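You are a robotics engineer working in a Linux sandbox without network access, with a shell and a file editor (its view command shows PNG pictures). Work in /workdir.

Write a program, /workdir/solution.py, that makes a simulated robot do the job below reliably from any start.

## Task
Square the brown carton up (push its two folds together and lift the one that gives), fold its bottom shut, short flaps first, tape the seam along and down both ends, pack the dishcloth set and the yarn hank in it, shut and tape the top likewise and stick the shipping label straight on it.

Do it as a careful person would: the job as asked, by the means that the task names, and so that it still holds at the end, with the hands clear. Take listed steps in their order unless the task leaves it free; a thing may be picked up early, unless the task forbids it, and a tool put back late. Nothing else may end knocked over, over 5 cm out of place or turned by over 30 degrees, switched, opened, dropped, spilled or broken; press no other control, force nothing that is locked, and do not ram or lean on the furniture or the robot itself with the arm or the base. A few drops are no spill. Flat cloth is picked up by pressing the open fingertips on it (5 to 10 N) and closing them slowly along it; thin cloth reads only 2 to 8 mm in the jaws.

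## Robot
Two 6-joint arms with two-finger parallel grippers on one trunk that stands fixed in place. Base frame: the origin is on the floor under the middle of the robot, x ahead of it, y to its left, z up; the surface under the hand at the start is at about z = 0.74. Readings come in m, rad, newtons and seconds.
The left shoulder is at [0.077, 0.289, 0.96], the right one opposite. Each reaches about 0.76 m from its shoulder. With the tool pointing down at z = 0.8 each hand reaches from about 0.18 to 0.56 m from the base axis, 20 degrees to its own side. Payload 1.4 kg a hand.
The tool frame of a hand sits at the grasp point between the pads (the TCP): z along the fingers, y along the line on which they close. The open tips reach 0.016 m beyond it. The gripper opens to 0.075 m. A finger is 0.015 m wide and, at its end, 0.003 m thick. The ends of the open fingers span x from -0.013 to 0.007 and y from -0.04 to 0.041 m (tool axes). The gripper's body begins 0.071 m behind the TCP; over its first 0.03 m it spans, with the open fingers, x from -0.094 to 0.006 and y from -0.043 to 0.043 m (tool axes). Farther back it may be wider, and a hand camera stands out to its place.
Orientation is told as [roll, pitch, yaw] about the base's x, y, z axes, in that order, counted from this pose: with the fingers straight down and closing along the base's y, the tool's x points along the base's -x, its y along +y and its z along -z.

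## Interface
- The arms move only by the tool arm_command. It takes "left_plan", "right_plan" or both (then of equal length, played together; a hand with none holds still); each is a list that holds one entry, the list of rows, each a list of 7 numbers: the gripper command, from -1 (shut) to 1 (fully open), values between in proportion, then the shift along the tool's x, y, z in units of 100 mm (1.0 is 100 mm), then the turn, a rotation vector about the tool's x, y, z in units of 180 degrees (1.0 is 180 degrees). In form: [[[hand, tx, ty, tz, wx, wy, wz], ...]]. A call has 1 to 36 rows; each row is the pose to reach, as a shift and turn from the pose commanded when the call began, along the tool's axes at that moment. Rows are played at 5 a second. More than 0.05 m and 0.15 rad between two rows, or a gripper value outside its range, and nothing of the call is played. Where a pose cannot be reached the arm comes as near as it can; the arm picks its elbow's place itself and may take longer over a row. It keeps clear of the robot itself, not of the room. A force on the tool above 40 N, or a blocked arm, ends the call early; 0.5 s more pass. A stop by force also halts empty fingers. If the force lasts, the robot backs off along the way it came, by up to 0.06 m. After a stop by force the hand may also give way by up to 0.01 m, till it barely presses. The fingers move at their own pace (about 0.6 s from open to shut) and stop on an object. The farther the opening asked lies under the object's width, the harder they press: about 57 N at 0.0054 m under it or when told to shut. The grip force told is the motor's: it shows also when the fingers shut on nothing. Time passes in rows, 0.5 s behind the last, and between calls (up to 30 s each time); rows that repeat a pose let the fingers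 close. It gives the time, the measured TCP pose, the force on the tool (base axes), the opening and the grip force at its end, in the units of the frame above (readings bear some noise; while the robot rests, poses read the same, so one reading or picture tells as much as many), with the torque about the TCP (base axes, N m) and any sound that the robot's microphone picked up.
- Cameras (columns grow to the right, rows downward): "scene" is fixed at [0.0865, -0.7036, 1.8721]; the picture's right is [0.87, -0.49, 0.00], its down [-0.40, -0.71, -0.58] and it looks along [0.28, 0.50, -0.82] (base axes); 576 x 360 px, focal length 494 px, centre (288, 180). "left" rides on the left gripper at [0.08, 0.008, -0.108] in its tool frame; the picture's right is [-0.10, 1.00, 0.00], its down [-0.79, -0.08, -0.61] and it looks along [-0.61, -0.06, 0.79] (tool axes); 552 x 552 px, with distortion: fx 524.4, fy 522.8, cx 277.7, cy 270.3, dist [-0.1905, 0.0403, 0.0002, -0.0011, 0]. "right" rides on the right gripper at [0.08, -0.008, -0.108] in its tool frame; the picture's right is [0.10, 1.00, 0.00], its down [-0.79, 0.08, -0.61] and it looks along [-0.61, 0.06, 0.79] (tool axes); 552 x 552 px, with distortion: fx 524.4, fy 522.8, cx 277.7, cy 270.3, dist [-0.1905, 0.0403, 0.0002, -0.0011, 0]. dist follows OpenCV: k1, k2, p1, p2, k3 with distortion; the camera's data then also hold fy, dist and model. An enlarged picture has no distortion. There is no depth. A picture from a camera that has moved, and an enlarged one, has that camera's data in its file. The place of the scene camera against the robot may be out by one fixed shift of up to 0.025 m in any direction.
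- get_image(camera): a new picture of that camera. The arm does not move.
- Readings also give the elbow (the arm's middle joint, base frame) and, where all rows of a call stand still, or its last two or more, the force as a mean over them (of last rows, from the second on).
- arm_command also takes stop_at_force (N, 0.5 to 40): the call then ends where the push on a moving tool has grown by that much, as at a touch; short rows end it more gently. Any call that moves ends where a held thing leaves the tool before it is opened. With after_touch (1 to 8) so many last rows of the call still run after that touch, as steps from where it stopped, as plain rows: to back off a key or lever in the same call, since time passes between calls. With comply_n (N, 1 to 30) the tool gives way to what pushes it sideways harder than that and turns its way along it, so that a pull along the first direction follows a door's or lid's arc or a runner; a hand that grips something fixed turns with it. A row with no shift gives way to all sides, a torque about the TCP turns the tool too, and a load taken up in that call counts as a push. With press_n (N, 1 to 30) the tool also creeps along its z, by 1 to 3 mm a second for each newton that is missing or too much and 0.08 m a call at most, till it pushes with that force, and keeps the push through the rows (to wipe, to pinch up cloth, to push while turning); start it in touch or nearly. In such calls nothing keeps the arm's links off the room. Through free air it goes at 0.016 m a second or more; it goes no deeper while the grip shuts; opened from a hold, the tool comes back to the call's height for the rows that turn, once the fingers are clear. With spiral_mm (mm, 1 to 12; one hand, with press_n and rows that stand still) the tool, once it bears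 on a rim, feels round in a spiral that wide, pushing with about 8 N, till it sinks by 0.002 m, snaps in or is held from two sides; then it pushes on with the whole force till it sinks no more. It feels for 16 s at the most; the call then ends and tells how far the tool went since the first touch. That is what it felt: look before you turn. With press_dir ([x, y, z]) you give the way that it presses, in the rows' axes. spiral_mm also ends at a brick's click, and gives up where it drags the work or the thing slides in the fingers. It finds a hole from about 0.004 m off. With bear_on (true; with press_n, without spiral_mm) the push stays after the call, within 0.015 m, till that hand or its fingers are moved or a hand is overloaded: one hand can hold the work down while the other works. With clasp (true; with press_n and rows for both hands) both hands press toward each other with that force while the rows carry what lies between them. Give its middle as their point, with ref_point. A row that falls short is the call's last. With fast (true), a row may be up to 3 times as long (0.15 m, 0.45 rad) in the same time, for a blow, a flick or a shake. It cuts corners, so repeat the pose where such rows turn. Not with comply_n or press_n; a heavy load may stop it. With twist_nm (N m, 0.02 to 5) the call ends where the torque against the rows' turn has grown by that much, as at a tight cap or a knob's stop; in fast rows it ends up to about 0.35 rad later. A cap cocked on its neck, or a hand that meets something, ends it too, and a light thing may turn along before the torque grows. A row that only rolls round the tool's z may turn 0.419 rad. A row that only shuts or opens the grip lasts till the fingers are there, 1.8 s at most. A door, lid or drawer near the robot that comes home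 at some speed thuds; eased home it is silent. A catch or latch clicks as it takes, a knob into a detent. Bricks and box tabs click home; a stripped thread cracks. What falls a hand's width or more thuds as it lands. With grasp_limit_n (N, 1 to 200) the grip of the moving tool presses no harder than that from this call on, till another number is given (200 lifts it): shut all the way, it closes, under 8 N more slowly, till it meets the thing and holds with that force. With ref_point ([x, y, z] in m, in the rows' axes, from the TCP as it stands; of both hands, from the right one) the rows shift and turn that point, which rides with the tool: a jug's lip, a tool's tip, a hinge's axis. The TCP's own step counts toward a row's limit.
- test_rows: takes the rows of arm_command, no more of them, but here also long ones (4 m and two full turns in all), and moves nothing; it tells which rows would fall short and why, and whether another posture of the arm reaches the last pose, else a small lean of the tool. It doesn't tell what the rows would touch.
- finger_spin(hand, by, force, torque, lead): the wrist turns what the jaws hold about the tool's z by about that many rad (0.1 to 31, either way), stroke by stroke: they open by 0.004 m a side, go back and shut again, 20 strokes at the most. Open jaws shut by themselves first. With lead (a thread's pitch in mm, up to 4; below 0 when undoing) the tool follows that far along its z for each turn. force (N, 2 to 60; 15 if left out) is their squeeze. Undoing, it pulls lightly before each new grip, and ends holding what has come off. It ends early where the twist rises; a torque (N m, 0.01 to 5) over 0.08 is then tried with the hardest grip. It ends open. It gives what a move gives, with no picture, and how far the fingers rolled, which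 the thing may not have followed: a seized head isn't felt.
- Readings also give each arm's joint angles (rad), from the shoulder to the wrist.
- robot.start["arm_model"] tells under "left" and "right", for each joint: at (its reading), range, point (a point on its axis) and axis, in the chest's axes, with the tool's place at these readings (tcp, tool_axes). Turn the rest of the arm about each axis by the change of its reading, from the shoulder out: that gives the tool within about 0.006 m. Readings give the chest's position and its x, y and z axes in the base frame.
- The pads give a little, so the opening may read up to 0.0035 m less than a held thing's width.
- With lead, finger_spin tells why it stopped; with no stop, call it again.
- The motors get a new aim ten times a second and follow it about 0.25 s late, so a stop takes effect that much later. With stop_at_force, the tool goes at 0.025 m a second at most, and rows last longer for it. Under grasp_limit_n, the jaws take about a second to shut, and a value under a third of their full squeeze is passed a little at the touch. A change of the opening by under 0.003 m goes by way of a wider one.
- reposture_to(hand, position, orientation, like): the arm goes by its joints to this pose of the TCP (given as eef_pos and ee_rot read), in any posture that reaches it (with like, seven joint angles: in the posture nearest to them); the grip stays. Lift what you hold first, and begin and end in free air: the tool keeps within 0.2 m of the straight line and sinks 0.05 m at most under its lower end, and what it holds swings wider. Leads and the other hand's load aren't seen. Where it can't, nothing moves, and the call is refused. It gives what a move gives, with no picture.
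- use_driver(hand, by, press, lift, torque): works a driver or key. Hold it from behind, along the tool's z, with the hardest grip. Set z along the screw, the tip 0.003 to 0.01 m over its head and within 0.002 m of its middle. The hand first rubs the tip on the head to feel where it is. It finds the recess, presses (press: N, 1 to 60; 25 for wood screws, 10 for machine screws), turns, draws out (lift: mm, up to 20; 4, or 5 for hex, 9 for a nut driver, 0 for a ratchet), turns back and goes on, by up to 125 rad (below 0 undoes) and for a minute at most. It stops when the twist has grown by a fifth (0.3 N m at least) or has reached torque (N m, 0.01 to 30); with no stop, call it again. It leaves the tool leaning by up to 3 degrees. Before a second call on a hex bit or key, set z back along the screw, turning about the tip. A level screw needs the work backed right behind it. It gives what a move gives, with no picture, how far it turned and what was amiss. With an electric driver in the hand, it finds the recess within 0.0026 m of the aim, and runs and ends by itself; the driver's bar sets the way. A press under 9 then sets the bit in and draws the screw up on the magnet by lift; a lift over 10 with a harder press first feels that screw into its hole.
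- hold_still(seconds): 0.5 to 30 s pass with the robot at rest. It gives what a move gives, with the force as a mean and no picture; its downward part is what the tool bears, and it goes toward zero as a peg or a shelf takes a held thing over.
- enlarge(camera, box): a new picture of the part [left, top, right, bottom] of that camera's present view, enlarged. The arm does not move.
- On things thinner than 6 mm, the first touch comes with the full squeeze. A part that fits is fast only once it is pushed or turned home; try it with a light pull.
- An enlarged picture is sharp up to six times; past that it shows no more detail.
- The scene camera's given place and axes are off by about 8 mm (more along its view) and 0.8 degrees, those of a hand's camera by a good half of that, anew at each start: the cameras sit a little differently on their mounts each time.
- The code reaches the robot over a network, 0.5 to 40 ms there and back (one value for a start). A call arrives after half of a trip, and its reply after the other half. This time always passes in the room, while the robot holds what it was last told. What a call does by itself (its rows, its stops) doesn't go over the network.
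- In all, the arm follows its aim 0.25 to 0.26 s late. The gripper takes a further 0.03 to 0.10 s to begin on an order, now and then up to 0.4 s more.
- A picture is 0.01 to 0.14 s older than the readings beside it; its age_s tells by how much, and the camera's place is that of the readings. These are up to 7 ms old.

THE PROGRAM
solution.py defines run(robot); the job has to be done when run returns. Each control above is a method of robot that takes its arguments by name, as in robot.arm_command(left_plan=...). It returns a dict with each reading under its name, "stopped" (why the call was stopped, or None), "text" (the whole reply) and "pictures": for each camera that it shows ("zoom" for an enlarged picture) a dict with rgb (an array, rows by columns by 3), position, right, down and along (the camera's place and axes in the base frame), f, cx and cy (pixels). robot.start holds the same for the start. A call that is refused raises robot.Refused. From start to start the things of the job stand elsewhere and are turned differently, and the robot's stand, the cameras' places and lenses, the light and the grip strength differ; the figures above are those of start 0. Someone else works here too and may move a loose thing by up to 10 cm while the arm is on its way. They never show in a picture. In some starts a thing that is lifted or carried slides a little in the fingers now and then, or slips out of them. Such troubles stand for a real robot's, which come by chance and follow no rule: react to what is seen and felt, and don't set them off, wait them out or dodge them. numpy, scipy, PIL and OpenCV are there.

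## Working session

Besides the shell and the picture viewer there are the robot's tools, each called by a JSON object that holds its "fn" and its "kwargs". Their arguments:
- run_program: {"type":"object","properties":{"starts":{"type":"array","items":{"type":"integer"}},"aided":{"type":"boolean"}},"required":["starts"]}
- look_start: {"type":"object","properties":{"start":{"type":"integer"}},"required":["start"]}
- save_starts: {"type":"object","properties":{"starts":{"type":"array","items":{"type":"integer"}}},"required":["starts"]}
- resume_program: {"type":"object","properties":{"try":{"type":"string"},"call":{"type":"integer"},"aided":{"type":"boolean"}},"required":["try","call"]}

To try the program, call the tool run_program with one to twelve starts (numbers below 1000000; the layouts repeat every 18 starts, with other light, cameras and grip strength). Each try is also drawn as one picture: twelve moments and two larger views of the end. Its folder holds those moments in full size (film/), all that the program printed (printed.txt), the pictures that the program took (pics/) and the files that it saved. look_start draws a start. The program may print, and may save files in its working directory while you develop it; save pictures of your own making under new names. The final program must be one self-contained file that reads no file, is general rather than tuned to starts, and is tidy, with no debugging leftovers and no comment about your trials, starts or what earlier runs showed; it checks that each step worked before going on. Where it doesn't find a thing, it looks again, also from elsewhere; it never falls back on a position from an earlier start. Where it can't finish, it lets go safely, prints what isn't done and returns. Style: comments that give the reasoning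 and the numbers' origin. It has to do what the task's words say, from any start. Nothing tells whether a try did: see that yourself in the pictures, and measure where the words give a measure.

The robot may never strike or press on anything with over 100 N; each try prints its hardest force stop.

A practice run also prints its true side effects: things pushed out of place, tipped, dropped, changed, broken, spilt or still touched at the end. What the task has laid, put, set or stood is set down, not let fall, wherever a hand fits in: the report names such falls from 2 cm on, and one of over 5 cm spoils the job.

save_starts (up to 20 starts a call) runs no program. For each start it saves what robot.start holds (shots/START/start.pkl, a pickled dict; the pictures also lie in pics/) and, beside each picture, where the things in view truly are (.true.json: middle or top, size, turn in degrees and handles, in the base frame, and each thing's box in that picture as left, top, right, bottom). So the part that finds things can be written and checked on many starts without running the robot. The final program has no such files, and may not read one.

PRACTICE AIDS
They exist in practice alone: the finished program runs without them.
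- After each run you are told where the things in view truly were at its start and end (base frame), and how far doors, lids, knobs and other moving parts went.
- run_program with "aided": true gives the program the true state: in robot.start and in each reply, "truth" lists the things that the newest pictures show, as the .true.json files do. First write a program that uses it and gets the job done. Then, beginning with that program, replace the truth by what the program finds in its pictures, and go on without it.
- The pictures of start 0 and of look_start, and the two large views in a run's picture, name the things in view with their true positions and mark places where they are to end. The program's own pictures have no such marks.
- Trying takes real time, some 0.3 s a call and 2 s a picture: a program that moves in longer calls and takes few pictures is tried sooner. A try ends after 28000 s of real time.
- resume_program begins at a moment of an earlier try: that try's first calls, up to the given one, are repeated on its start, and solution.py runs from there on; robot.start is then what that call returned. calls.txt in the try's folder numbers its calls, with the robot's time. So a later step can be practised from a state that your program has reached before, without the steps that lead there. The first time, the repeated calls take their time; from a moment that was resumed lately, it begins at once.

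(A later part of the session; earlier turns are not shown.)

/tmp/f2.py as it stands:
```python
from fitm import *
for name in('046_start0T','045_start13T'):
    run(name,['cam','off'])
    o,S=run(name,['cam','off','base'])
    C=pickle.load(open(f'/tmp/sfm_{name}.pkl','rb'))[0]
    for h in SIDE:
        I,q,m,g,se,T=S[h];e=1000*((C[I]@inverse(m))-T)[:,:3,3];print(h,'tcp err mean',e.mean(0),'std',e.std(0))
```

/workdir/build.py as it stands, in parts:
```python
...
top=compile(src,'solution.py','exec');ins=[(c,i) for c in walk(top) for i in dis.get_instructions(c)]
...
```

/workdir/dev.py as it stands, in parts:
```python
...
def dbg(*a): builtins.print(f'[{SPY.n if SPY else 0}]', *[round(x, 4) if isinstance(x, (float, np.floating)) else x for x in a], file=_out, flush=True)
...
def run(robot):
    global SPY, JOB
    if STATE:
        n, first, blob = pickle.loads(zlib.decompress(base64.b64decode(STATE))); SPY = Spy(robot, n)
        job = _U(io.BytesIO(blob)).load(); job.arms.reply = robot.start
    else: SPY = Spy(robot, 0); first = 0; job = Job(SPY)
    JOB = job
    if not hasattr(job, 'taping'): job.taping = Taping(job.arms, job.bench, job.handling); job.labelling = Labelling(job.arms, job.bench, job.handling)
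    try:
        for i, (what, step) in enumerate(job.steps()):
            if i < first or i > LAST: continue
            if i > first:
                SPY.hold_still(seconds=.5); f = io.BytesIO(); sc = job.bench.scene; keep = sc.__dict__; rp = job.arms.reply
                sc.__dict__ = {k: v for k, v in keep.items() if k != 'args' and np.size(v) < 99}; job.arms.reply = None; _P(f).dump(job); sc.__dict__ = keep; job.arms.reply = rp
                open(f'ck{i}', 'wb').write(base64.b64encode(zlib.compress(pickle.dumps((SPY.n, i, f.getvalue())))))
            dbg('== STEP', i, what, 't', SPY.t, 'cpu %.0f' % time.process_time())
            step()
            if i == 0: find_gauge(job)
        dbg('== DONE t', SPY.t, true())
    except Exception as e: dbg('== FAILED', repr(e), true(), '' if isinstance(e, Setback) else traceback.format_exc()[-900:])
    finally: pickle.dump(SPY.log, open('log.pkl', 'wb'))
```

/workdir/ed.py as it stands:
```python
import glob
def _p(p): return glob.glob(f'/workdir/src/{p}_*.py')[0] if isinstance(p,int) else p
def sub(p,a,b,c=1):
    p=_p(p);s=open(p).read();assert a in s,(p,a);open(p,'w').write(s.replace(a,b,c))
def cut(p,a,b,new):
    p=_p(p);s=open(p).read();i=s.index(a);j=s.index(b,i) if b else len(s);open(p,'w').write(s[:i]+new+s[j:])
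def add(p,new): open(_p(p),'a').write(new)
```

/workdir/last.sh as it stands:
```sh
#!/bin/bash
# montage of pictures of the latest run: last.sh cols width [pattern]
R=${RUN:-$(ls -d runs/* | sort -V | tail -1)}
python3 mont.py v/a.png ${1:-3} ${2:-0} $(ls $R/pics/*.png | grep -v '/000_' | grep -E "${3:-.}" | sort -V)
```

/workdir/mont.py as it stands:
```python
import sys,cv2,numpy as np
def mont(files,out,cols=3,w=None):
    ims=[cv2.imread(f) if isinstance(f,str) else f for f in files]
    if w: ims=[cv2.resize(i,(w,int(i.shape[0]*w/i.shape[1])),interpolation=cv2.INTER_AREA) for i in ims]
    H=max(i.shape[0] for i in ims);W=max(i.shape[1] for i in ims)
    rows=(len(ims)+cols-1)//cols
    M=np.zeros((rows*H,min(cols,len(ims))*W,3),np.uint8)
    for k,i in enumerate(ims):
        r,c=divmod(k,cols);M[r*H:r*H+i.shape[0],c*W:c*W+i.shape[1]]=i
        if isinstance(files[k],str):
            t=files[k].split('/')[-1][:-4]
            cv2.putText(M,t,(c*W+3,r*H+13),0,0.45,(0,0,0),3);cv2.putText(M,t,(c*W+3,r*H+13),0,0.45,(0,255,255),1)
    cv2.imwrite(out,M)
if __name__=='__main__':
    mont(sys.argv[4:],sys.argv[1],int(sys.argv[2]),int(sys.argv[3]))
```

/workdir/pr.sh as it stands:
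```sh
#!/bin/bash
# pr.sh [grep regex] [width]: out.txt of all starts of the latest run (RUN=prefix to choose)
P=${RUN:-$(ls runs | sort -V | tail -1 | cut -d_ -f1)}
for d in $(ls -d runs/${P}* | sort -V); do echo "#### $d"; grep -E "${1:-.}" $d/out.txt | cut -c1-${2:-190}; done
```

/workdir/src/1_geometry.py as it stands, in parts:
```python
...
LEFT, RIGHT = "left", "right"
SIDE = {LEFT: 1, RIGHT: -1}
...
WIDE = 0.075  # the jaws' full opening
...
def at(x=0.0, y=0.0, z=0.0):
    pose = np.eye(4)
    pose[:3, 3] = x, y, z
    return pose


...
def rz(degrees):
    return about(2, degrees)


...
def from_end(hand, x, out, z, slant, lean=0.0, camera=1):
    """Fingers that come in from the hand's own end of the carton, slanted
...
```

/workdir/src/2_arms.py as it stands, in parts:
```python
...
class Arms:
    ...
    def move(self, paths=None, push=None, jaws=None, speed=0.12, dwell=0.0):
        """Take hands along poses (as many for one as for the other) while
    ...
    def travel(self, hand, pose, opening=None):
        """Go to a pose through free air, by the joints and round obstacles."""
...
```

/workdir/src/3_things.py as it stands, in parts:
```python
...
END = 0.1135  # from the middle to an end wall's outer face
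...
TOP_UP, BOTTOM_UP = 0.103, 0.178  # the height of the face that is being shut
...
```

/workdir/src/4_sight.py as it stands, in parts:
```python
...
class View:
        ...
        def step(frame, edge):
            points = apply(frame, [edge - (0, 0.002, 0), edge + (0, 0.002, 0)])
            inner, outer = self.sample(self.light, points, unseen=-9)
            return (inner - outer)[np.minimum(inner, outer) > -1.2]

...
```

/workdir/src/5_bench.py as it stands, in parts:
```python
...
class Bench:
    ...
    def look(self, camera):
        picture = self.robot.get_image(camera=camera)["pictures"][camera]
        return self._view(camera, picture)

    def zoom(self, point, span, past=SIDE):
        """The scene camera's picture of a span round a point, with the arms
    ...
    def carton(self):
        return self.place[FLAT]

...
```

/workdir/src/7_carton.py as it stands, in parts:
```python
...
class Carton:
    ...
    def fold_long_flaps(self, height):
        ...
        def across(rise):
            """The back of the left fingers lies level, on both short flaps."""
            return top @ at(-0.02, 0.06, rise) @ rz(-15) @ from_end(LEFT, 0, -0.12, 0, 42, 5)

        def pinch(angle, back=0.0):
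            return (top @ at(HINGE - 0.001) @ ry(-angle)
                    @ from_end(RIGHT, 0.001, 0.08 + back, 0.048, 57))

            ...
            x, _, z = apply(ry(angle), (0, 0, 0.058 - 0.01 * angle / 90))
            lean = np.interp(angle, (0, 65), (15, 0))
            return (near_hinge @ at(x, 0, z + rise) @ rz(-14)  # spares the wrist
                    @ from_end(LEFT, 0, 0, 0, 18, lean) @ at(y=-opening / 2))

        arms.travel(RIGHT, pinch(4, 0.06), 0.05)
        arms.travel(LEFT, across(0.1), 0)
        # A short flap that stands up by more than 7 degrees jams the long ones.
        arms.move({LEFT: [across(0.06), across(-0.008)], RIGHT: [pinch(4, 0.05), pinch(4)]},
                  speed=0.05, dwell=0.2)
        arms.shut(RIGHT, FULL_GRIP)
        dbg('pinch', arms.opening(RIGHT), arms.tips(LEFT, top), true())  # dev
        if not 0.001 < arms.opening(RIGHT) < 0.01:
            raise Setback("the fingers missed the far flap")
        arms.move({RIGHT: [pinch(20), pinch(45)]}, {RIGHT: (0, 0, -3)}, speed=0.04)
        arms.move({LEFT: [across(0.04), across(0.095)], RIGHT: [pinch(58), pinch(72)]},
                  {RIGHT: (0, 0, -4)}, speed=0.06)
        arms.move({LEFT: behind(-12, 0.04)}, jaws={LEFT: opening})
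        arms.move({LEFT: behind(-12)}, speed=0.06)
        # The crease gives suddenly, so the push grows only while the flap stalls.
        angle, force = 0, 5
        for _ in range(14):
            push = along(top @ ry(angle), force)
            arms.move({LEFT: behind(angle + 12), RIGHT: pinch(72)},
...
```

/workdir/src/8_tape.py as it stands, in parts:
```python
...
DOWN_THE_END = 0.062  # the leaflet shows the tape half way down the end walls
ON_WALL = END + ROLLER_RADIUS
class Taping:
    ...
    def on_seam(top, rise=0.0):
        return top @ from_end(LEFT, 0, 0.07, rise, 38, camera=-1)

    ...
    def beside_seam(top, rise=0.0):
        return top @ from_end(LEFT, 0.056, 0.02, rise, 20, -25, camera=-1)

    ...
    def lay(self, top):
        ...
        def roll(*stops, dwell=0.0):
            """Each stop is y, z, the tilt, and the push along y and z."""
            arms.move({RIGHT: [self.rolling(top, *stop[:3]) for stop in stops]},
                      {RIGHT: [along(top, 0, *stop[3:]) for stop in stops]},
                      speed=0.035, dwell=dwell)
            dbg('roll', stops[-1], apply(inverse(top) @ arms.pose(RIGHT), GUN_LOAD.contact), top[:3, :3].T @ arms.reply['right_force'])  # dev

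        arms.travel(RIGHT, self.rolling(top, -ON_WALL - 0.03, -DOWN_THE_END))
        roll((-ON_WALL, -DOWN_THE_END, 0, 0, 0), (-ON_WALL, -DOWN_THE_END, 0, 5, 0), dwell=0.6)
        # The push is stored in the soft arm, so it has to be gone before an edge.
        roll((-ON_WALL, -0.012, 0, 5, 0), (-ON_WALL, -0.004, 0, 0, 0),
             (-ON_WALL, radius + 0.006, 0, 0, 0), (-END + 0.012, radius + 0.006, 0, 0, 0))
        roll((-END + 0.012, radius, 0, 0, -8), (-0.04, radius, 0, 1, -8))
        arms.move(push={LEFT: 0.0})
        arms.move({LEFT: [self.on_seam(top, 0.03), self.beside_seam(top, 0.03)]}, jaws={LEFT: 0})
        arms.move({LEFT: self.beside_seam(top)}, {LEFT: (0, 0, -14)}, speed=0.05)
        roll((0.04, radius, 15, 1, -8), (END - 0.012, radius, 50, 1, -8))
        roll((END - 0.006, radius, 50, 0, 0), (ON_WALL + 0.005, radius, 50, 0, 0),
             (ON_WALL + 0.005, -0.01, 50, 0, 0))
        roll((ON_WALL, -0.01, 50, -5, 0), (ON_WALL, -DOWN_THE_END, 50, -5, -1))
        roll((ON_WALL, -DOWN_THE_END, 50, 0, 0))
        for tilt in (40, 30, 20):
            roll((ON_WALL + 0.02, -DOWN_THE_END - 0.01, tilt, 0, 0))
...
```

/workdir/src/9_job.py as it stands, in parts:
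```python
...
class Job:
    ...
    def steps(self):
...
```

{"fn": "resume_program", "kwargs": {"try": "050_start0", "call": 129, "aided": true}}

```text
start 0: the program ran to its end; ended at 485 s after 95 calls; force stops 0; side effects: none; picture: runs/053_start0/film.png
truly, at the start (base frame, m): brown carton middle [0.488, -0.075, 0.742], turned -70.0 degrees; dishcloth set middle [0.402, 0.171, 0.765], turned -100.0 degrees; brown carton inside top [0.446, -0.09, 0.818], turned -70.0 degrees; yarn hank middle [0.6, 0.201, 0.766], turned -78.0 degrees; shipping label middle [0.603, -0.386, 0.815], turned -78.0 degrees; brown carton front bottom flap middle [0.404, -0.104, 0.742], turned to 0.0 degrees (shut 90.0, open 0.0); brown carton back bottom flap middle [0.454, -0.246, 0.751], turned to 0.0 degrees (shut 90.0, open 0.0); brown carton left bottom flap middle [0.396, -0.07, 0.748], turned to 0.0 degrees (shut 90.0, open 0.0); brown carton back wall middle [0.538, -0.216, 0.751], turned to 178.0 degrees (shut 90.0, open 0.0); brown carton left wall middle [0.476, -0.042, 0.748], turned to 2.0 degrees (shut 90.0, open 0.0); brown carton front top flap middle [0.571, -0.045, 0.742], turned to 0.0 degrees (shut 90.0, open 0.0); brown carton left top flap middle [0.556, -0.013, 0.748], turned to 0.0 degrees (shut 90.0, open 0.0); brown carton back top flap middle [0.622, -0.186, 0.751], turned to 0.0 degrees (shut 90.0, open 0.0); label feeder middle [0.629, -0.38, 0.777], turned -78.0 degrees; red tape gun middle [0.419, -0.508, 0.769], turned -74.0 degrees
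truly, at the end (base frame, m): brown carton middle [0.382, -0.078, 0.866], turned -35.0 degrees; dishcloth set middle [0.308, 0.371, 0.765], turned 91.0 degrees; brown carton inside top [0.426, -0.016, 0.911], turned -35.0 degrees; yarn hank middle [0.6, 0.201, 0.766], turned -78.0 degrees; shipping label middle [0.603, -0.386, 0.815], turned -78.0 degrees; brown carton left bottom flap middle [0.367, 0.025, 0.917], turned to 83.5 degrees (shut 90.0, open 0.0); brown carton left wall middle [0.337, 0.048, 0.866], turned to 88.3 degrees (shut 90.0, open 0.0); brown carton back bottom flap middle [0.461, 0.026, 0.948], turned to 37.0 degrees (shut 90.0, open 0.0); red tape gun middle [0.419, -0.508, 0.769], turned -74.0 degrees; brown carton front bottom flap middle [0.377, -0.085, 0.954], turned to -11.8 degrees (shut 90.0, open 0.0); brown carton left top flap middle [0.337, 0.048, 0.781], turned to 0.0 degrees (shut 90.0, open 0.0); brown carton back wall middle [0.474, 0.045, 0.866], turned to 91.7 degrees (shut 90.0, open 0.0); brown carton right bottom flap middle [0.488, -0.059, 0.915], turned to 87.7 degrees (shut 90.0, open 0.0); brown carton back top flap middle [0.474, 0.045, 0.778], turned to 0.3 degrees (shut 90.0, open 0.0); brown carton front top flap middle [0.384, -0.074, 0.778], turned to 6.6 degrees (shut 90.0, open 0.0)
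truly, parts that move: brown carton front bottom flap turns from 90 (shut) to 0 (open) degrees: 0 at the start, -14.8 to 0.4 on the way, -11.8 at the end; brown carton back bottom flap turns from 90 (shut) to 0 (open) degrees: 0 at the start, 0 to 71.8 on the way, 37 at the end; brown carton left bottom flap turns from 90 (shut) to 0 (open) degrees: 0 at the start, 0 to 118.7 on the way, 83.5 at the end; brown carton back wall turns from 90 (shut) to 0 (open) degrees: 178 at the start, 45 to 178 on the way, 91.7 at the end; brown carton left wall turns from 90 (shut) to 0 (open) degrees: 2 at the start, 2 to 135 on the way, 88.3 at the end; brown carton front top flap turns from 90 (shut) to 0 (open) degrees: 0 at the start, -0.2 to 18.4 on the way, 6.6 at the end; brown carton left top flap turns from 90 (shut) to 0 (open) degrees: 0 at the start, 0 to 0 on the way, 0 at the end; brown carton back top flap turns from 90 (shut) to 0 (open) degrees: 0 at the start, -0.3 to 4.9 on the way, 0.3 at the end
```

```bash
cd /workdir && ./pr.sh . 170 | grep -v ' sq '
```

```text
#### runs/053_start0
[129] == STEP 3 squaring the carton up t 235.6 cpu 1
[129]  choose _stop_left_fold:1449 l [15.0, 50.0] spare 0.69 gap 0.020 dishcloth set 0.0s
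[130]  choose push_folds_together:1459 r [5.0] spare 0.42 gap 0.036 robot 0.0s
[132] table [-0.005  0.128 -0.   ] [-0.001 -0.278  0.001]
[147] carton (0.433, 0.05, 1.9) [29.542] iou 0.972 T mid(.434,-0.017,.78,2.3) fw[.431,.049,.742]-88 t0 wall 29 b[0,0,0,0] t[0,0,0,0]
[147]  choose _stop_left_fold:1449 l [15.0, 50.0] spare 0.69 gap 0.019 dishcloth set 0.0s
[148]  choose fold_over:1499 r [10.0] spare 0.77 gap 0.029 robot 0.0s
[153] 110 T mid(.432,.082,.812,4.4) fw[.434,.048,.744]-86 t1 wall 118 b[0,0,0,0] t[0,0,0,0]
[156] 140 T mid(.434,.121,.796,3.6) fw[.438,.068,.742]-86 t0 wall 135 b[0,0,0,0] t[0,0,0,0]
[160] carton (0.44, 0.074, 2.6) [83.024] iou 0.973 T mid(.437,.064,.818,3.6) fw[.437,.068,.742]-87 t0 wall 87 b[0,0,0,0] t[0,-,0,0]
[161] == STEP 4 turning it bottom up t 309.4 cpu 2
[161]  choose carry:1549 l [50.0, 57.0, 1.0] spare 0.16 gap 0.016 dishcloth set 0.3s
[161]  choose carry:1549 r [55.0, 57.0, 1.0] spare 0.23 gap 0.016 table 0.2s
[165] clamp 0.2308 [-0.002  0.114  0.076] [ 0.004 -0.117  0.077]
[171] carton (0.419, -0.018, -0.9) [] iou 0.948 T mid(.416,-0.022,.866,-0.5) fw[.339,-0.019,.866]-90 t90 wall 88 b[0,0,0,0] t[0,-,1,0]
[172] == STEP 5 folding the bottom shut t 342.9 cpu 4
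[177] short T mid(.418,-0.021,.866,.0) fw[.341,-0.018,.866]-90 t90 wall 88 b[119,119,0,0] t[0,0,0,2]
[181] carton (0.421, -0.016, -1.1) [54.789] iou 0.950 T mid(.418,-0.021,.866,.0) fw[.341,-0.018,.866]-90 t90 wall 88 b[67,68,0,0] t[0,-,0,1]
[186] pinch 0.0024 [-0.05  -0.066  0.027] T mid(.416,-0.021,.867,-0.5) fw[.339,-0.018,.866]-91 t90 wall 89 b[80,68,-2,4] t[0,0,0,1]
[191] near 31 5 0.0671 T mid(.382,-0.015,.869,.3) fw[.305,-0.018,.862]-90 t85 wall 92 b[86,72,-1,15] t[0,0,16,1]
[192] near 41 3.5 0.0721 T mid(.393,-0.018,.865,-3.1) fw[.316,-0.016,.862]-93 t88 wall 92 b[86,73,-1,16] t[0,0,18,1]
[193] near 44 3.5 0.0691 T mid(.394,-0.019,.864,-3.8) fw[.318,-0.016,.862]-94 t88 wall 92 b[87,73,-1,17] t[0,0,18,1]
[194] near 43 5.5 0.0686 T mid(.395,-0.019,.864,-4.1) fw[.318,-0.016,.862]-94 t89 wall 92 b[87,74,-1,18] t[0,0,18,1]
[195] near 43 7.5 0.068 T mid(.398,-0.019,.865,-4.4) fw[.32,-0.016,.863]-94 t89 wall 93 b[88,74,-1,20] t[0,0,18,1]
[196] near 43 9.5 0.0671 T mid(.398,-0.019,.865,-4.4) fw[.321,-0.016,.863]-94 t89 wall 93 b[88,75,-1,21] t[0,0,18,2]
[197] near 43 11.5 0.0663 T mid(.398,-0.019,.865,-4.6) fw[.321,-0.016,.863]-95 t89 wall 93 b[88,76,-1,22] t[0,0,17,2]
[198] near 43 13.5 0.066 T mid(.399,-0.019,.865,-4.6) fw[.322,-0.016,.863]-95 t89 wall 93 b[88,76,-1,23] t[0,0,17,2]
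[199] near 42 15.5 0.0652 T mid(.4,-0.019,.865,-4.6) fw[.323,-0.016,.863]-95 t89 wall 93 b[88,77,-1,24] t[0,0,16,3]
[200] near 43 16 0.0644 T mid(.401,-0.019,.865,-4.6) fw[.324,-0.016,.864]-95 t89 wall 93 b[88,77,-1,25] t[0,0,16,3]
[201] near 43 16 0.0635 T mid(.402,-0.019,.865,-4.6) fw[.325,-0.016,.864]-95 t89 wall 93 b[88,78,-1,27] t[0,0,15,4]
[202] near 44 16 0.0626 T mid(.404,-0.019,.865,-4.9) fw[.327,-0.016,.864]-95 t89 wall 93 b[88,79,-1,29] t[0,0,14,5]
[203] near 78 16 0.0507 T mid(.444,-0.017,.865,-16.7) fw[.369,.002,.864]-107 t89 wall 92 b[89,88,-8,72] t[0,0,16,1]
[207] shut [ 0.009  0.005 -0.009] T mid(.464,-0.008,.866,-10.0) fw[.389,.005,.865]-100 t89 wall 90 b[88,88,-15,63] t[0,0,11,0]
[212] carton (0.456, -0.005, -9.3) [] iou 0.895 T mid(.454,-0.01,.866,-8.0) fw[.377,.001,.866]-98 t90 wall 89 b[85,86,-12,37] t[0,0,8,-]
[213] == STEP 6 turning it for the gun t 447.4 cpu 7
[213]  choose carry:1549 l [40.0, 0.0, -1.0] spare 0.47 gap 0.030 robot 0.3s
[213]  choose carry:1549 r [30.0, 60.0, 1.0] spare 0.24 gap 0.030 robot 0.3s
[218] clamp 0.2344 [0.001 0.113 0.138] [ 0.004 -0.121  0.132]
[224] carton (0.428, -0.01, 54.3) [] iou 0.951 T fw[.376,-0.08,.866]-35 t90 wall 88 b[84,88,-12,37] t[0,-,7,0]
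[224] == DONE t 484.6 T fw[.376,-0.08,.866]-35 t90 wall 88 b[84,88,-12,37] t[0,-,7,0]
```

```bash
cd /workdir && python3 - <<'E'
from ed import *
sub(7,'''        arms.move({LEFT: [across(0.06), across(-0.008)], RIGHT: [pinch(4, 0.05), pinch(4)]},
                  speed=0.05, dwell=0.2)''','''        arms.move({LEFT: across(0.03), RIGHT: pinch(4, 0.05)}, speed=0.08)
        arms.move({LEFT: across(-0.006), RIGHT: pinch(4)}, {LEFT: (0, 0, -7)},
                  speed=0.05, dwell=0.2)''')
sub(7,"        dbg('pinch',","        self.bench.zoom(top[:3, 3], .35); self.bench.look(LEFT); dbg('pinch', arms.reply['left_force'],")
E
python3 build.py 6 runs/053_start0/ck5
```

```text
(no output)
```

{"fn": "resume_program", "kwargs": {"try": "053_start0", "call": 172, "aided": true}}

```text
start 0: the program ran to its end; ended at 478 s after 48 calls; force stops 0; side effects: none; picture: runs/054_start0/film.png
truly, at the start (base frame, m): brown carton middle [0.488, -0.075, 0.742], turned -70.0 degrees; dishcloth set middle [0.402, 0.171, 0.765], turned -100.0 degrees; brown carton inside top [0.446, -0.09, 0.818], turned -70.0 degrees; yarn hank middle [0.6, 0.201, 0.766], turned -78.0 degrees; shipping label middle [0.603, -0.386, 0.815], turned -78.0 degrees; brown carton front bottom flap middle [0.404, -0.104, 0.742], turned to 0.0 degrees (shut 90.0, open 0.0); brown carton back bottom flap middle [0.454, -0.246, 0.751], turned to 0.0 degrees (shut 90.0, open 0.0); brown carton left bottom flap middle [0.396, -0.07, 0.748], turned to 0.0 degrees (shut 90.0, open 0.0); brown carton back wall middle [0.538, -0.216, 0.751], turned to 178.0 degrees (shut 90.0, open 0.0); brown carton left wall middle [0.476, -0.042, 0.748], turned to 2.0 degrees (shut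 90.0, open 0.0); brown carton front top flap middle [0.571, -0.045, 0.742], turned to 0.0 degrees (shut 90.0, open 0.0); brown carton left top flap middle [0.556, -0.013, 0.748], turned to 0.0 degrees (shut 90.0, open 0.0); brown carton back top flap middle [0.622, -0.186, 0.751], turned to 0.0 degrees (shut 90.0, open 0.0); label feeder middle [0.629, -0.38, 0.777], turned -78.0 degrees; red tape gun middle [0.419, -0.508, 0.769], turned -74.0 degrees
truly, at the end (base frame, m): brown carton middle [0.382, -0.071, 0.866], turned -33.0 degrees; dishcloth set middle [0.308, 0.371, 0.765], turned 91.0 degrees; yarn hank middle [0.6, 0.201, 0.766], turned -78.0 degrees; shipping label middle [0.603, -0.386, 0.815], turned -78.0 degrees; brown carton left bottom flap middle [0.363, 0.031, 0.914], turned to 88.5 degrees (shut 90.0, open 0.0); brown carton left wall middle [0.332, 0.053, 0.866], turned to 88.1 degrees (shut 90.0, open 0.0); brown carton back bottom flap middle [0.454, 0.031, 0.942], turned to 50.1 degrees (shut 90.0, open 0.0); red tape gun middle [0.419, -0.508, 0.769], turned -74.0 degrees; brown carton front bottom flap middle [0.398, -0.046, 0.941], turned to 51.5 degrees (shut 90.0, open 0.0); brown carton left top flap middle [0.332, 0.053, 0.782], turned to 0.0 degrees (shut 90.0, open 0.0); brown carton back wall middle [0.469, 0.056, 0.866], turned to 91.9 degrees (shut 90.0, open 0.0); brown carton right bottom flap middle [0.488, -0.047, 0.914], turned to 88.5 degrees (shut 90.0, open 0.0); brown carton back top flap middle [0.469, 0.055, 0.778], turned to 0.6 degrees (shut 90.0, open 0.0); brown carton front top flap middle [0.383, -0.07, 0.778], turned to 1.1 degrees (shut 90.0, open 0.0)
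truly, parts that move: brown carton front bottom flap turns from 90 (shut) to 0 (open) degrees: 0 at the start, -4.8 to 90.2 on the way, 51.5 at the end; brown carton back bottom flap turns from 90 (shut) to 0 (open) degrees: 0 at the start, 0 to 87.3 on the way, 50.1 at the end; brown carton left bottom flap turns from 90 (shut) to 0 (open) degrees: 0 at the start, 0 to 115.8 on the way, 88.5 at the end; brown carton back wall turns from 90 (shut) to 0 (open) degrees: 178 at the start, 45 to 178 on the way, 91.9 at the end; brown carton left wall turns from 90 (shut) to 0 (open) degrees: 2 at the start, 2 to 135 on the way, 88.1 at the end; brown carton front top flap turns from 90 (shut) to 0 (open) degrees: 0 at the start, -0.5 to 3.9 on the way, 1.1 at the end; brown carton left top flap turns from 90 (shut) to 0 (open) degrees: 0 at the start, 0 to 0 on the way, 0 at the end; brown carton back top flap turns from 90 (shut) to 0 (open) degrees: 0 at the start, 0 to 1.9 on the way, 0.6 at the end
```

```bash
cd /workdir && ./pr.sh . 170 | grep -v ' sq '; ./last.sh 3 520
```

```text
#### runs/054_start0
[172] == STEP 5 folding the bottom shut t 342.9 cpu 1
[177] short T fw[.342,-0.018,.866]-90 t90 wall 88 b[115,-,0,0] t[0,-,0,2]
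[181] carton (0.421, -0.015, -0.9) [54.193] iou 0.950 T mid(.418,-0.02,.866,.3) fw[.341,-0.018,.866]-90 t90 wall 88 b[66,68,0,0] t[0,-,0,1]
[189] pinch [2.4, -0.2, 6.3] 0.0028 [-0.053 -0.055 -0.015] T mid(.412,-0.017,.868,.8) fw[.335,-0.016,.866]-89 t89 wall 88 b[116,105,-5,2] t[0,0,2,1]
[194] near 9 5 0.0565 T mid(.414,-0.018,.866,-0.8) fw[.337,-0.015,.866]-91 t90 wall 89 b[88,89,10,73] t[0,0,2,1]
[195] near 11 5.0 0.0562 T mid(.414,-0.018,.866,-1.0) fw[.337,-0.015,.866]-91 t90 wall 89 b[88,89,12,73] t[0,0,2,1]
[196] near 16 7.0 0.056 T mid(.414,-0.018,.866,-1.0) fw[.337,-0.015,.866]-91 t90 wall 89 b[88,89,17,73] t[0,0,2,1]
[197] near 28 9.0 0.0556 T mid(.414,-0.018,.866,-1.0) fw[.337,-0.015,.866]-91 t90 wall 89 b[88,89,29,73] t[0,0,2,1]
[198] near 44 9.0 0.0557 T mid(.414,-0.018,.866,-1.3) fw[.337,-0.015,.866]-91 t90 wall 89 b[88,89,45,73] t[0,0,2,1]
[199] near 60 7.5 0.0561 T mid(.414,-0.018,.866,-1.3) fw[.337,-0.015,.866]-91 t90 wall 89 b[88,89,60,73] t[0,0,2,1]
[200] near 77 7.5 0.0564 T mid(.414,-0.018,.866,-1.3) fw[.337,-0.015,.866]-91 t90 wall 89 b[89,89,76,73] t[0,0,2,1]
[204] shut [ 0.002 -0.007  0.002] T mid(.414,-0.019,.866,-1.3) fw[.338,-0.015,.866]-91 t90 wall 88 b[90,90,90,87] t[0,0,1,1]
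[209] carton (0.415, -0.014, -2.5) [] iou 0.959 T mid(.412,-0.019,.866,-1.5) fw[.335,-0.014,.866]-91 t90 wall 88 b[89,89,52,50] t[0,0,2,1]
[210] == STEP 6 turning it for the gun t 442.7 cpu 3
[210]  choose carry:1549 l [40.0, 0.0, -1.0] spare 0.60 gap 0.030 robot 0.3s
[210]  choose carry:1549 r [30.0, 54.0, 1.0] spare 0.27 gap 0.029 robot 0.2s
[214] clamp 0.233 [-0.003  0.116  0.137] [ 0.001 -0.117  0.135]
[220] carton (0.423, -0.008, 57.7) [] iou 0.962 T fw[.376,-0.073,.866]-33 t90 wall 88 b[88,88,52,50] t[0,-,1,1]
[220] == DONE t 477.8 T fw[.376,-0.073,.866]-33 t90 wall 88 b[88,88,52,50] t[0,-,1,1]
```

View /workdir/v/a.png

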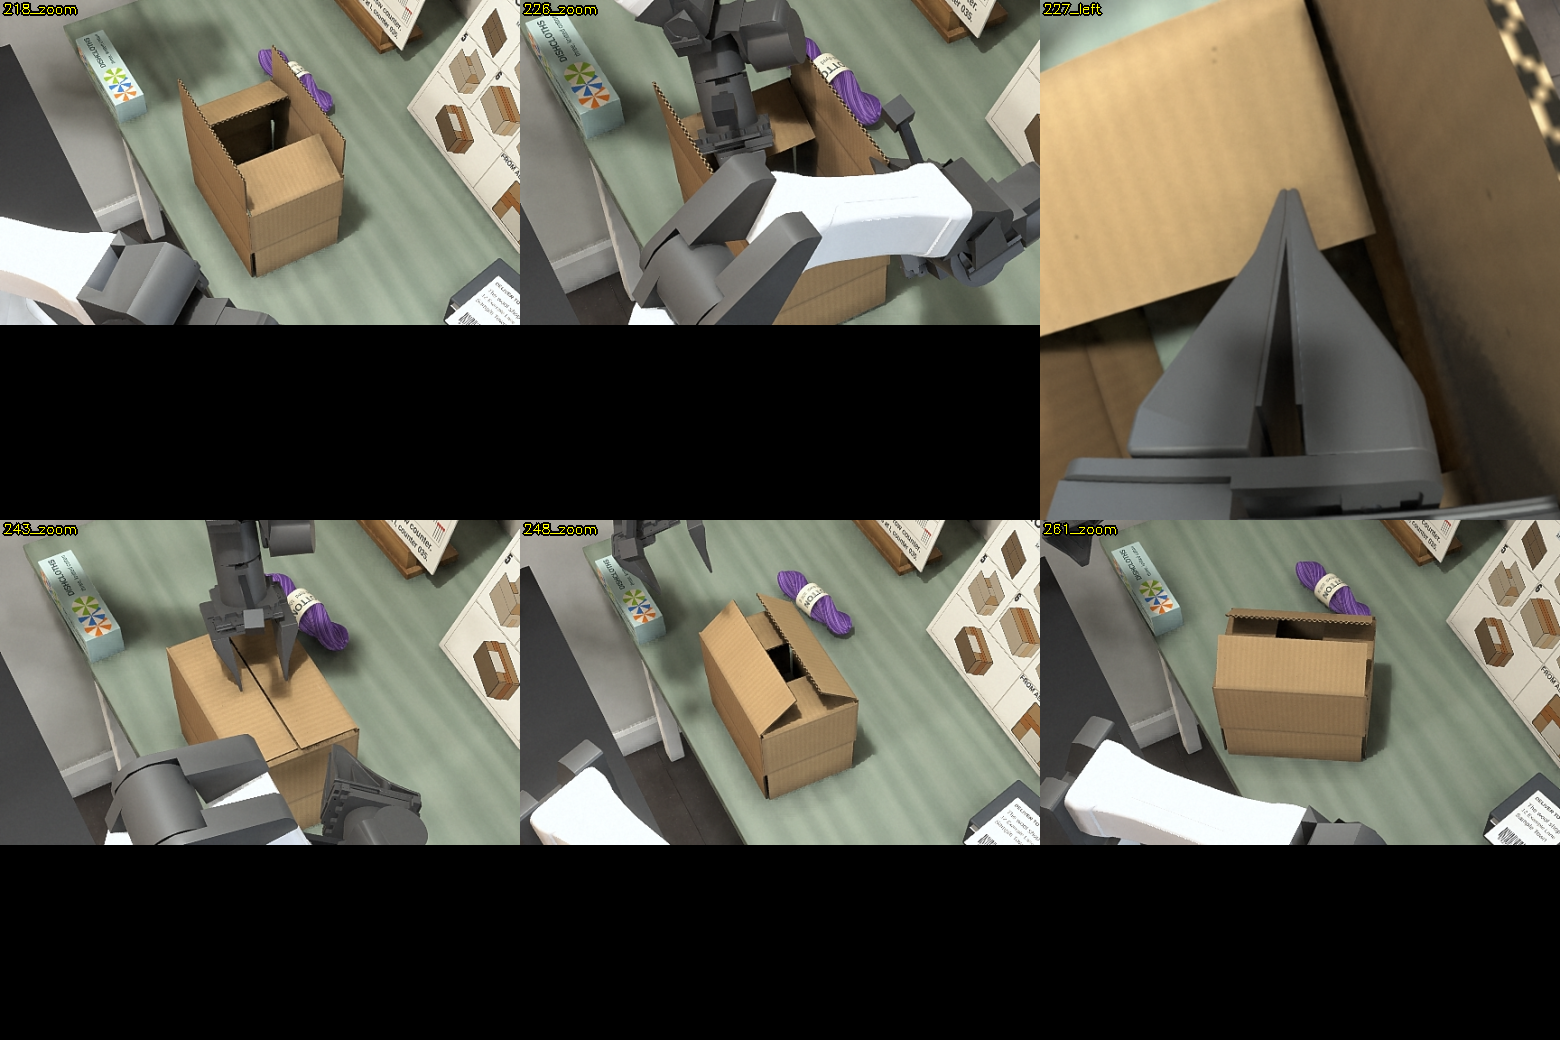

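```bash
cd /workdir && python3 - <<'E'
from ed import *
sub(7,"top @ at(-0.02, 0.06, rise) @ rz(-15)","top @ at(-0.008, 0.06, rise) @ rz(-15)")
sub(7,"{LEFT: (0, 0, -7)},\n","{LEFT: (0, 0, -4.5)},\n")
sub(7,"[pinch(20), pinch(45)]","[pinch(18), pinch(33)]")
sub(7,"RIGHT: [pinch(58), pinch(72)]","RIGHT: [pinch(42), pinch(72)]")
sub('dev.py',"        for i, (what, step) in enumerate(job.steps()):\n            if i < first or i > LAST: continue","        for i, (what, step) in enumerate(job.steps()):\n            if i < first: continue")
sub('dev.py',"            step()\n","            if i > LAST: break\n            step()\n")
sub(8,"            dbg('roll',","            self.bench.zoom(top[:3, 3], .4); dbg('roll',")
E
python3 build.py 7 runs/053_start0/ck5
```

```text
(no output)
```

{"fn": "resume_program", "kwargs": {"try": "053_start0", "call": 172, "aided": true}}

```text
start 0: the program ran to its end; ended at 568 s after 96 calls; force stops 0; side effects: none; picture: runs/055_start0/film.png
truly, at the start (base frame, m): brown carton middle [0.488, -0.075, 0.742], turned -70.0 degrees; dishcloth set middle [0.402, 0.171, 0.765], turned -100.0 degrees; brown carton inside top [0.446, -0.09, 0.818], turned -70.0 degrees; yarn hank middle [0.6, 0.201, 0.766], turned -78.0 degrees; shipping label middle [0.603, -0.386, 0.815], turned -78.0 degrees; brown carton front bottom flap middle [0.404, -0.104, 0.742], turned to 0.0 degrees (shut 90.0, open 0.0); brown carton back bottom flap middle [0.454, -0.246, 0.751], turned to 0.0 degrees (shut 90.0, open 0.0); brown carton left bottom flap middle [0.396, -0.07, 0.748], turned to 0.0 degrees (shut 90.0, open 0.0); brown carton back wall middle [0.538, -0.216, 0.751], turned to 178.0 degrees (shut 90.0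, open 0.0); brown carton left wall middle [0.476, -0.042, 0.748], turned to 2.0 degrees (shut 90.0, open 0.0); brown carton front top flap middle [0.571, -0.045, 0.742], turned to 0.0 degrees (shut 90.0, open 0.0); brown carton left top flap middle [0.556, -0.013, 0.748], turned to 0.0 degrees (shut 90.0, open 0.0); brown carton back top flap middle [0.622, -0.186, 0.751], turned to 0.0 degrees (shut 90.0, open 0.0); label feeder middle [0.629, -0.38, 0.777], turned -78.0 degrees; red tape gun middle [0.419, -0.508, 0.769], turned -74.0 degrees
truly, at the end (base frame, m): brown carton middle [0.383, -0.074, 0.866], turned -34.0 degrees; dishcloth set middle [0.308, 0.371, 0.765], turned 91.0 degrees; brown carton inside top [0.427, -0.01, 0.911], turned -34.0 degrees; yarn hank middle [0.6, 0.201, 0.766], turned -78.0 degrees; shipping label middle [0.603, -0.386, 0.815], turned -78.0 degrees; brown carton back bottom flap middle [0.449, 0.022, 0.917], turned to 90.3 degrees (shut 90.0, open 0.0); brown carton left bottom flap middle [0.366, 0.032, 0.913], turned to 90.0 degrees (shut 90.0, open 0.0); brown carton back wall middle [0.47, 0.053, 0.866], turned to 90.1 degrees (shut 90.0, open 0.0); brown carton front bottom flap middle [0.405, -0.042, 0.917], turned to 90.3 degrees (shut 90.0, open 0.0); brown carton right bottom flap middle [0.487, -0.052, 0.913], turned to 90.0 degrees (shut 90.0, open 0.0); brown carton left wall middle [0.334, 0.053, 0.866], turned to 89.9 degrees (shut 90.0, open 0.0); brown carton right wall middle [0.519, -0.073, 0.866], turned to 89.9 degrees (shut 90.0, open 0.0); brown carton back top flap middle [0.47, 0.053, 0.778], turned to -0.1 degrees (shut 90.0, open 0.0); brown carton left top flap middle [0.334, 0.053, 0.782], turned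 to 0.0 degrees (shut 90.0, open 0.0); brown carton front top flap middle [0.384, -0.073, 0.778], turned to 1.4 degrees (shut 90.0, open 0.0); brown carton right top flap middle [0.519, -0.073, 0.782], turned to 0.0 degrees (shut 90.0, open 0.0)
truly, parts that move: brown carton front bottom flap turns from 90 (shut) to 0 (open) degrees: 0 at the start, -1.6 to 90.3 on the way, 90.3 at the end; brown carton back bottom flap turns from 90 (shut) to 0 (open) degrees: 0 at the start, 0 to 90.3 on the way, 90.3 at the end; brown carton left bottom flap turns from 90 (shut) to 0 (open) degrees: 0 at the start, 0 to 115.7 on the way, 90 at the end; brown carton back wall turns from 90 (shut) to 0 (open) degrees: 178 at the start, 90 to 178 on the way, 90.1 at the end; brown carton left wall turns from 90 (shut) to 0 (open) degrees: 2 at the start, 2 to 90 on the way, 89.9 at the end; brown carton front top flap turns from 90 (shut) to 0 (open) degrees: 0 at the start, -0.3 to 1.9 on the way, 1.4 at the end; brown carton left top flap turns from 90 (shut) to 0 (open) degrees: 0 at the start, 0 to 0 on the way, 0 at the end; brown carton back top flap turns from 90 (shut) to 0 (open) degrees: 0 at the start, -0.1 to 1.7 on the way, -0.1 at the end
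```

```bash
cd /workdir && ./pr.sh . 170 | grep -vE ' (sq|near) '; R=$(ls -d runs/*|tail -1); rm v/a.png; python3 mont.py v/a.png 4 400 $(ls $R/pics/*zoom.png | tail -12)
```

```text
#### runs/055_start0
[172] == STEP 5 folding the bottom shut t 342.9 cpu 0
[177] short T mid(.419,-0.02,.866,.5) fw[.342,-0.018,.866]-89 t90 wall 88 b[116,120,0,0] t[0,0,0,2]
[181] carton (0.421, -0.015, -1.0) [55.732] iou 0.950 T mid(.419,-0.02,.866,.5) fw[.342,-0.018,.866]-89 t90 wall 88 b[66,68,0,0] t[0,-,0,1]
[189] pinch [0.7, 0.6, 4.4] 0.0028 [-0.043 -0.058 -0.009] T mid(.416,-0.02,.866,-0.3) fw[.339,-0.018,.866]-90 t90 wall 89 b[108,99,-2,4] t[0,0,1,1]
[204] shut [ 0.003 -0.007  0.002] T mid(.416,-0.02,.866,-1.0) fw[.339,-0.016,.866]-91 t90 wall 88 b[90,90,90,87] t[0,0,1,0]
[209] carton (0.415, -0.014, -2.2) [] iou 0.958 T mid(.412,-0.019,.866,-1.5) fw[.335,-0.015,.866]-91 t90 wall 88 b[89,88,52,50] t[0,0,2,0]
[210] == STEP 6 turning it for the gun t 442.5 cpu 3
[210]  choose carry:1549 l [40.0, 0.0, -1.0] spare 0.60 gap 0.030 robot 0.3s
[210]  choose carry:1549 r [30.0, 54.0, 1.0] spare 0.27 gap 0.029 robot 0.3s
[214] clamp 0.2332 [-0.002  0.116  0.137] [ 0.001 -0.117  0.135]
[220] carton (0.424, -0.009, 57.2) [] iou 0.957 T fw[.375,-0.074,.866]-35 t90 wall 90 b[87,87,51,50] t[0,-,1,0]
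[221] == STEP 7 taping the bottom t 479.1 cpu 6
[223] hold [0.    0.07  0.036] T mid(.42,-0.01,.866,55.2) fw[.375,-0.074,.866]-35 t90 wall 90 b[87,88,54,56] t[0,0,1,0]
[224] hold [-0.002  0.069  0.01 ] T mid(.419,-0.01,.866,55.4) fw[.375,-0.074,.866]-35 t90 wall 90 b[90,90,90,87] t[0,0,1,0]
[225] hold [-0.006  0.069  0.005] T mid(.42,-0.01,.866,55.0) fw[.376,-0.073,.866]-35 t90 wall 90 b[90,90,90,90] t[0,0,1,1]
[225]  choose _best_hold:1255 r [0.467, (0.036, 0.0, -14.0)] spare 0.21 gap 0.028 tape gun 0.0s
[227] find tape gun hand (0.373, -0.43, -73.6) ('T', [0.371, -0.425, 0.769], -73.9, 0, '')
[229] take tape gun 0.0217 [-0.001  0.    -0.002] (0.373, -0.43, -73.6) ('T', [0.382, -0.422, 0.769], -85.9, 0, '')
[233] roll (-0.1255, -0.062, 0, 5, 0) [-0.001 -0.122 -0.066] [ 1.611 -6.932 -3.7  ]
[234] !! tape:1928>lay:1742>roll:1734>_run:385 heard rip
[235] roll (-0.1015, 0.018000000000000002, 0, 0, 0) [-0.004 -0.096  0.011] [ 2.37  -2.756 -3.3  ]
[236] !! tape:1928>lay:1744>roll:1734>_run:385 heard rip, rip
[237] roll (-0.04, 0.012, 0, 1, -8) [ 0.    -0.037  0.006] [ 0.11  -1.832  0.7  ]
[241] !! tape:1928>lay:1748>roll:1734>_run:385 heard rip, rip, rip, rip, rip
[242] !! tape:1928>lay:1748>roll:1734>_run:385 heard rip
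[243] roll (0.1015, 0.012, 50, 1, -8) [-0.003  0.125 -0.015] [ 0.512 -0.979 -3.7  ]
[245] roll (0.1305, -0.01, 50, 0, 0) [-0.002  0.131 -0.012] [-0.258 -0.523 -2.3  ]
[246] !! tape:1928>lay:1751>roll:1734>_run:385 heard rip, rip
[247] roll (0.1255, -0.062, 50, -5, -1) [-0.002  0.121 -0.062] [-0.1    4.218 -2.1  ]
[249] roll (0.1255, -0.062, 50, 0, 0) [-0.001  0.124 -0.065] [ 0.764 -0.816 -3.3  ]
[251] roll (0.1455, -0.072, 40, 0, 0) [-0.003  0.144 -0.077] [-0.691  0.15  -4.7  ]
[253] roll (0.1455, -0.072, 30, 0, 0) [-0.005  0.145 -0.076] [ 1.153  0.98  -5.1  ]
[255] roll (0.1455, -0.072, 20, 0, 0) [ 0.001  0.155 -0.073] [ 0.744  1.431 -4.6  ]
[256] !! tape:1928>lay:1755>roll:1734>_run:385 right hand out of reac row 14 (row 14: the arm would meet the other arm; short by 0.009 m and 0.0 rad)
[257] roll (0.1855, 0.03, 20, 0, 0) [-0.004  0.177  0.004] [-0.078  0.306 -5.8  ]
[261] !! tape:1929>put_gun_back:1697>travel:512>_run:385 heard snap
[267] carton (0.425, -0.01, 57.4) [] iou 0.967 T mid(.42,-0.012,.866,55.7) fw[.377,-0.076,.866]-34 t90 wall 90 b[90,90,90,90] t[0,0,1,0]
[268] == STEP 8 turning it back t 567.8 cpu 10
[268] == DONE t 567.8 T mid(.42,-0.012,.866,55.7) fw[.377,-0.076,.866]-34 t90 wall 90 b[90,90,90,90] t[0,0,1,0]
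```

View /workdir/v/a.png

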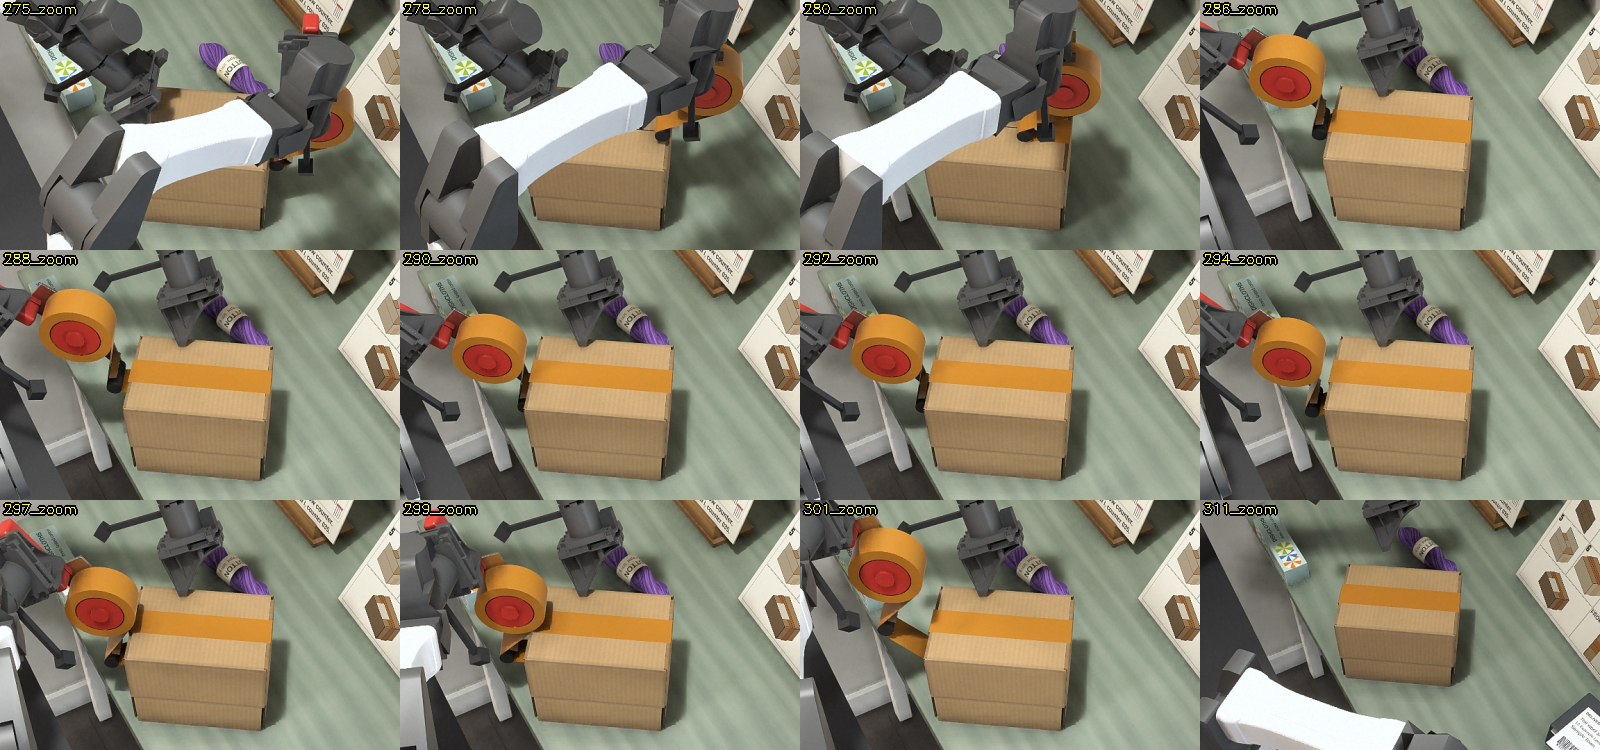

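```bash
cd /workdir && python3 - <<'E'
from ed import *
cut(8,"        roll((-END + 0.012, radius, 0, 0, -8)","        arms.move(push={LEFT: 0.0})\n        arms.move({LEFT: self.beside_seam(top, 0.06)",'''        roll((-END + 0.012, radius, 0, 0, -8), (-0.04, radius, 0, 0, -8))
        arms.move(push={LEFT: 0.0})
        arms.move({LEFT: [self.on_seam(top, 0.03), self.beside_seam(top, 0.03)]}, jaws={LEFT: 0})
        arms.move({LEFT: self.beside_seam(top)}, {LEFT: (0, 0, -14)}, speed=0.05)
        roll((0.02, radius, 15, 0, -8), (END - 0.035, radius, 50, 0, -8))
        roll((END - 0.008, radius, 50, 0, -5))
        roll((END, radius, 50, 0, -2), (ON_WALL, 0, 50, 0, 0))
        roll((ON_WALL, -0.012, 50, -5, 0), (ON_WALL, -DOWN_THE_END, 50, -5, -1))
        for tilt in (40, 30, 20, 12):
            roll((END + 0.0286 * np.cos(np.radians(26.4 + tilt)), -DOWN_THE_END, tilt, -4, 0))
        roll((ON_WALL + 0.03, -DOWN_THE_END, 30, 0, 0))
        roll((ON_WALL + 0.03, 0.04, 30, 0, 0))
''')
open('exp/f2.py','w').write('''
def ends(self):
    a,b=self.arms,self.bench
    for hand in SIDE:
        a.travel(hand,b.carton@from_end(hand,0,.17,H_+.0,35,10,-1),WIDE);b.look(hand)
H_=BOTTOM_UP
Job.turn_top_up=ends
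''')
E
X=exp/f2.py python3 build.py 9 runs/055_start0/ck7
```

```text
(no output)
```

{"fn": "resume_program", "kwargs": {"try": "055_start0", "call": 221, "aided": true}}

```text
start 0: the program ran to its end; ended at 624 s after 68 calls; force stops 0; side effects: none; picture: runs/056_start0/film.png
truly, at the start (base frame, m): brown carton middle [0.488, -0.075, 0.742], turned -70.0 degrees; dishcloth set middle [0.402, 0.171, 0.765], turned -100.0 degrees; brown carton inside top [0.446, -0.09, 0.818], turned -70.0 degrees; yarn hank middle [0.6, 0.201, 0.766], turned -78.0 degrees; shipping label middle [0.603, -0.386, 0.815], turned -78.0 degrees; brown carton front bottom flap middle [0.404, -0.104, 0.742], turned to 0.0 degrees (shut 90.0, open 0.0); brown carton back bottom flap middle [0.454, -0.246, 0.751], turned to 0.0 degrees (shut 90.0, open 0.0); brown carton left bottom flap middle [0.396, -0.07, 0.748], turned to 0.0 degrees (shut 90.0, open 0.0); brown carton back wall middle [0.538, -0.216, 0.751], turned to 178.0 degrees (shut 90.0, open 0.0); brown carton left wall middle [0.476, -0.042, 0.748], turned to 2.0 degrees (shut 90.0, open 0.0); brown carton front top flap middle [0.571, -0.045, 0.742], turned to 0.0 degrees (shut 90.0, open 0.0); brown carton left top flap middle [0.556, -0.013, 0.748], turned to 0.0 degrees (shut 90.0, open 0.0); brown carton back top flap middle [0.622, -0.186, 0.751], turned to 0.0 degrees (shut 90.0, open 0.0); label feeder middle [0.629, -0.38, 0.777], turned -78.0 degrees; red tape gun middle [0.419, -0.508, 0.769], turned -74.0 degrees
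truly, at the end (base frame, m): brown carton middle [0.348, -0.014, 0.866], turned -92.0 degrees; dishcloth set middle [0.308, 0.371, 0.765], turned 91.0 degrees; brown carton inside top [0.425, -0.016, 0.911], turned -92.0 degrees; yarn hank middle [0.6, 0.201, 0.766], turned -78.0 degrees; shipping label middle [0.603, -0.386, 0.815], turned -78.0 degrees; brown carton right wall middle [0.422, -0.128, 0.866], turned to 89.9 degrees (shut 90.0, open 0.0); brown carton left wall middle [0.428, 0.096, 0.866], turned to 89.9 degrees (shut 90.0, open 0.0); brown carton right bottom flap middle [0.423, -0.089, 0.913], turned to 89.9 degrees (shut 90.0, open 0.0); brown carton left bottom flap middle [0.427, 0.058, 0.913], turned to 89.9 degrees (shut 90.0, open 0.0); brown carton right top flap middle [0.422, -0.127, 0.782], turned to 0.0 degrees (shut 90.0, open 0.0); brown carton left top flap middle [0.428, 0.096, 0.782], turned to 0.0 degrees (shut 90.0, open 0.0); brown carton front bottom flap middle [0.387, -0.015, 0.917], turned to 90.2 degrees (shut 90.0, open 0.0); brown carton back bottom flap middle [0.464, -0.017, 0.917], turned to 90.2 degrees (shut 90.0, open 0.0); brown carton back wall middle [0.502, -0.018, 0.866], turned to 90.1 degrees (shut 90.0, open 0.0); brown carton front top flap middle [0.349, -0.014, 0.778], turned to 1.2 degrees (shut 90.0, open 0.0); brown carton back top flap middle [0.502, -0.018, 0.778], turned to -0.7 degrees (shut 90.0, open 0.0)
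truly, parts that move: brown carton front bottom flap turns from 90 (shut) to 0 (open) degrees: 0 at the start, -1.6 to 90.3 on the way, 90.2 at the end; brown carton back bottom flap turns from 90 (shut) to 0 (open) degrees: 0 at the start, 0 to 90.3 on the way, 90.2 at the end; brown carton left bottom flap turns from 90 (shut) to 0 (open) degrees: 0 at the start, 0 to 115.7 on the way, 89.9 at the end; brown carton back wall turns from 90 (shut) to 0 (open) degrees: 178 at the start, 90.1 to 178 on the way, 90.1 at the end; brown carton left wall turns from 90 (shut) to 0 (open) degrees: 2 at the start, 2 to 89.9 on the way, 89.9 at the end; brown carton front top flap turns from 90 (shut) to 0 (open) degrees: 0 at the start, -0.3 to 3.7 on the way, 1.2 at the end; brown carton left top flap turns from 90 (shut) to 0 (open) degrees: 0 at the start, 0 to 0 on the way, 0 at the end; brown carton back top flap turns from 90 (shut) to 0 (open) degrees: 0 at the start, -2 to 1.7 on the way, -0.7 at the end
```

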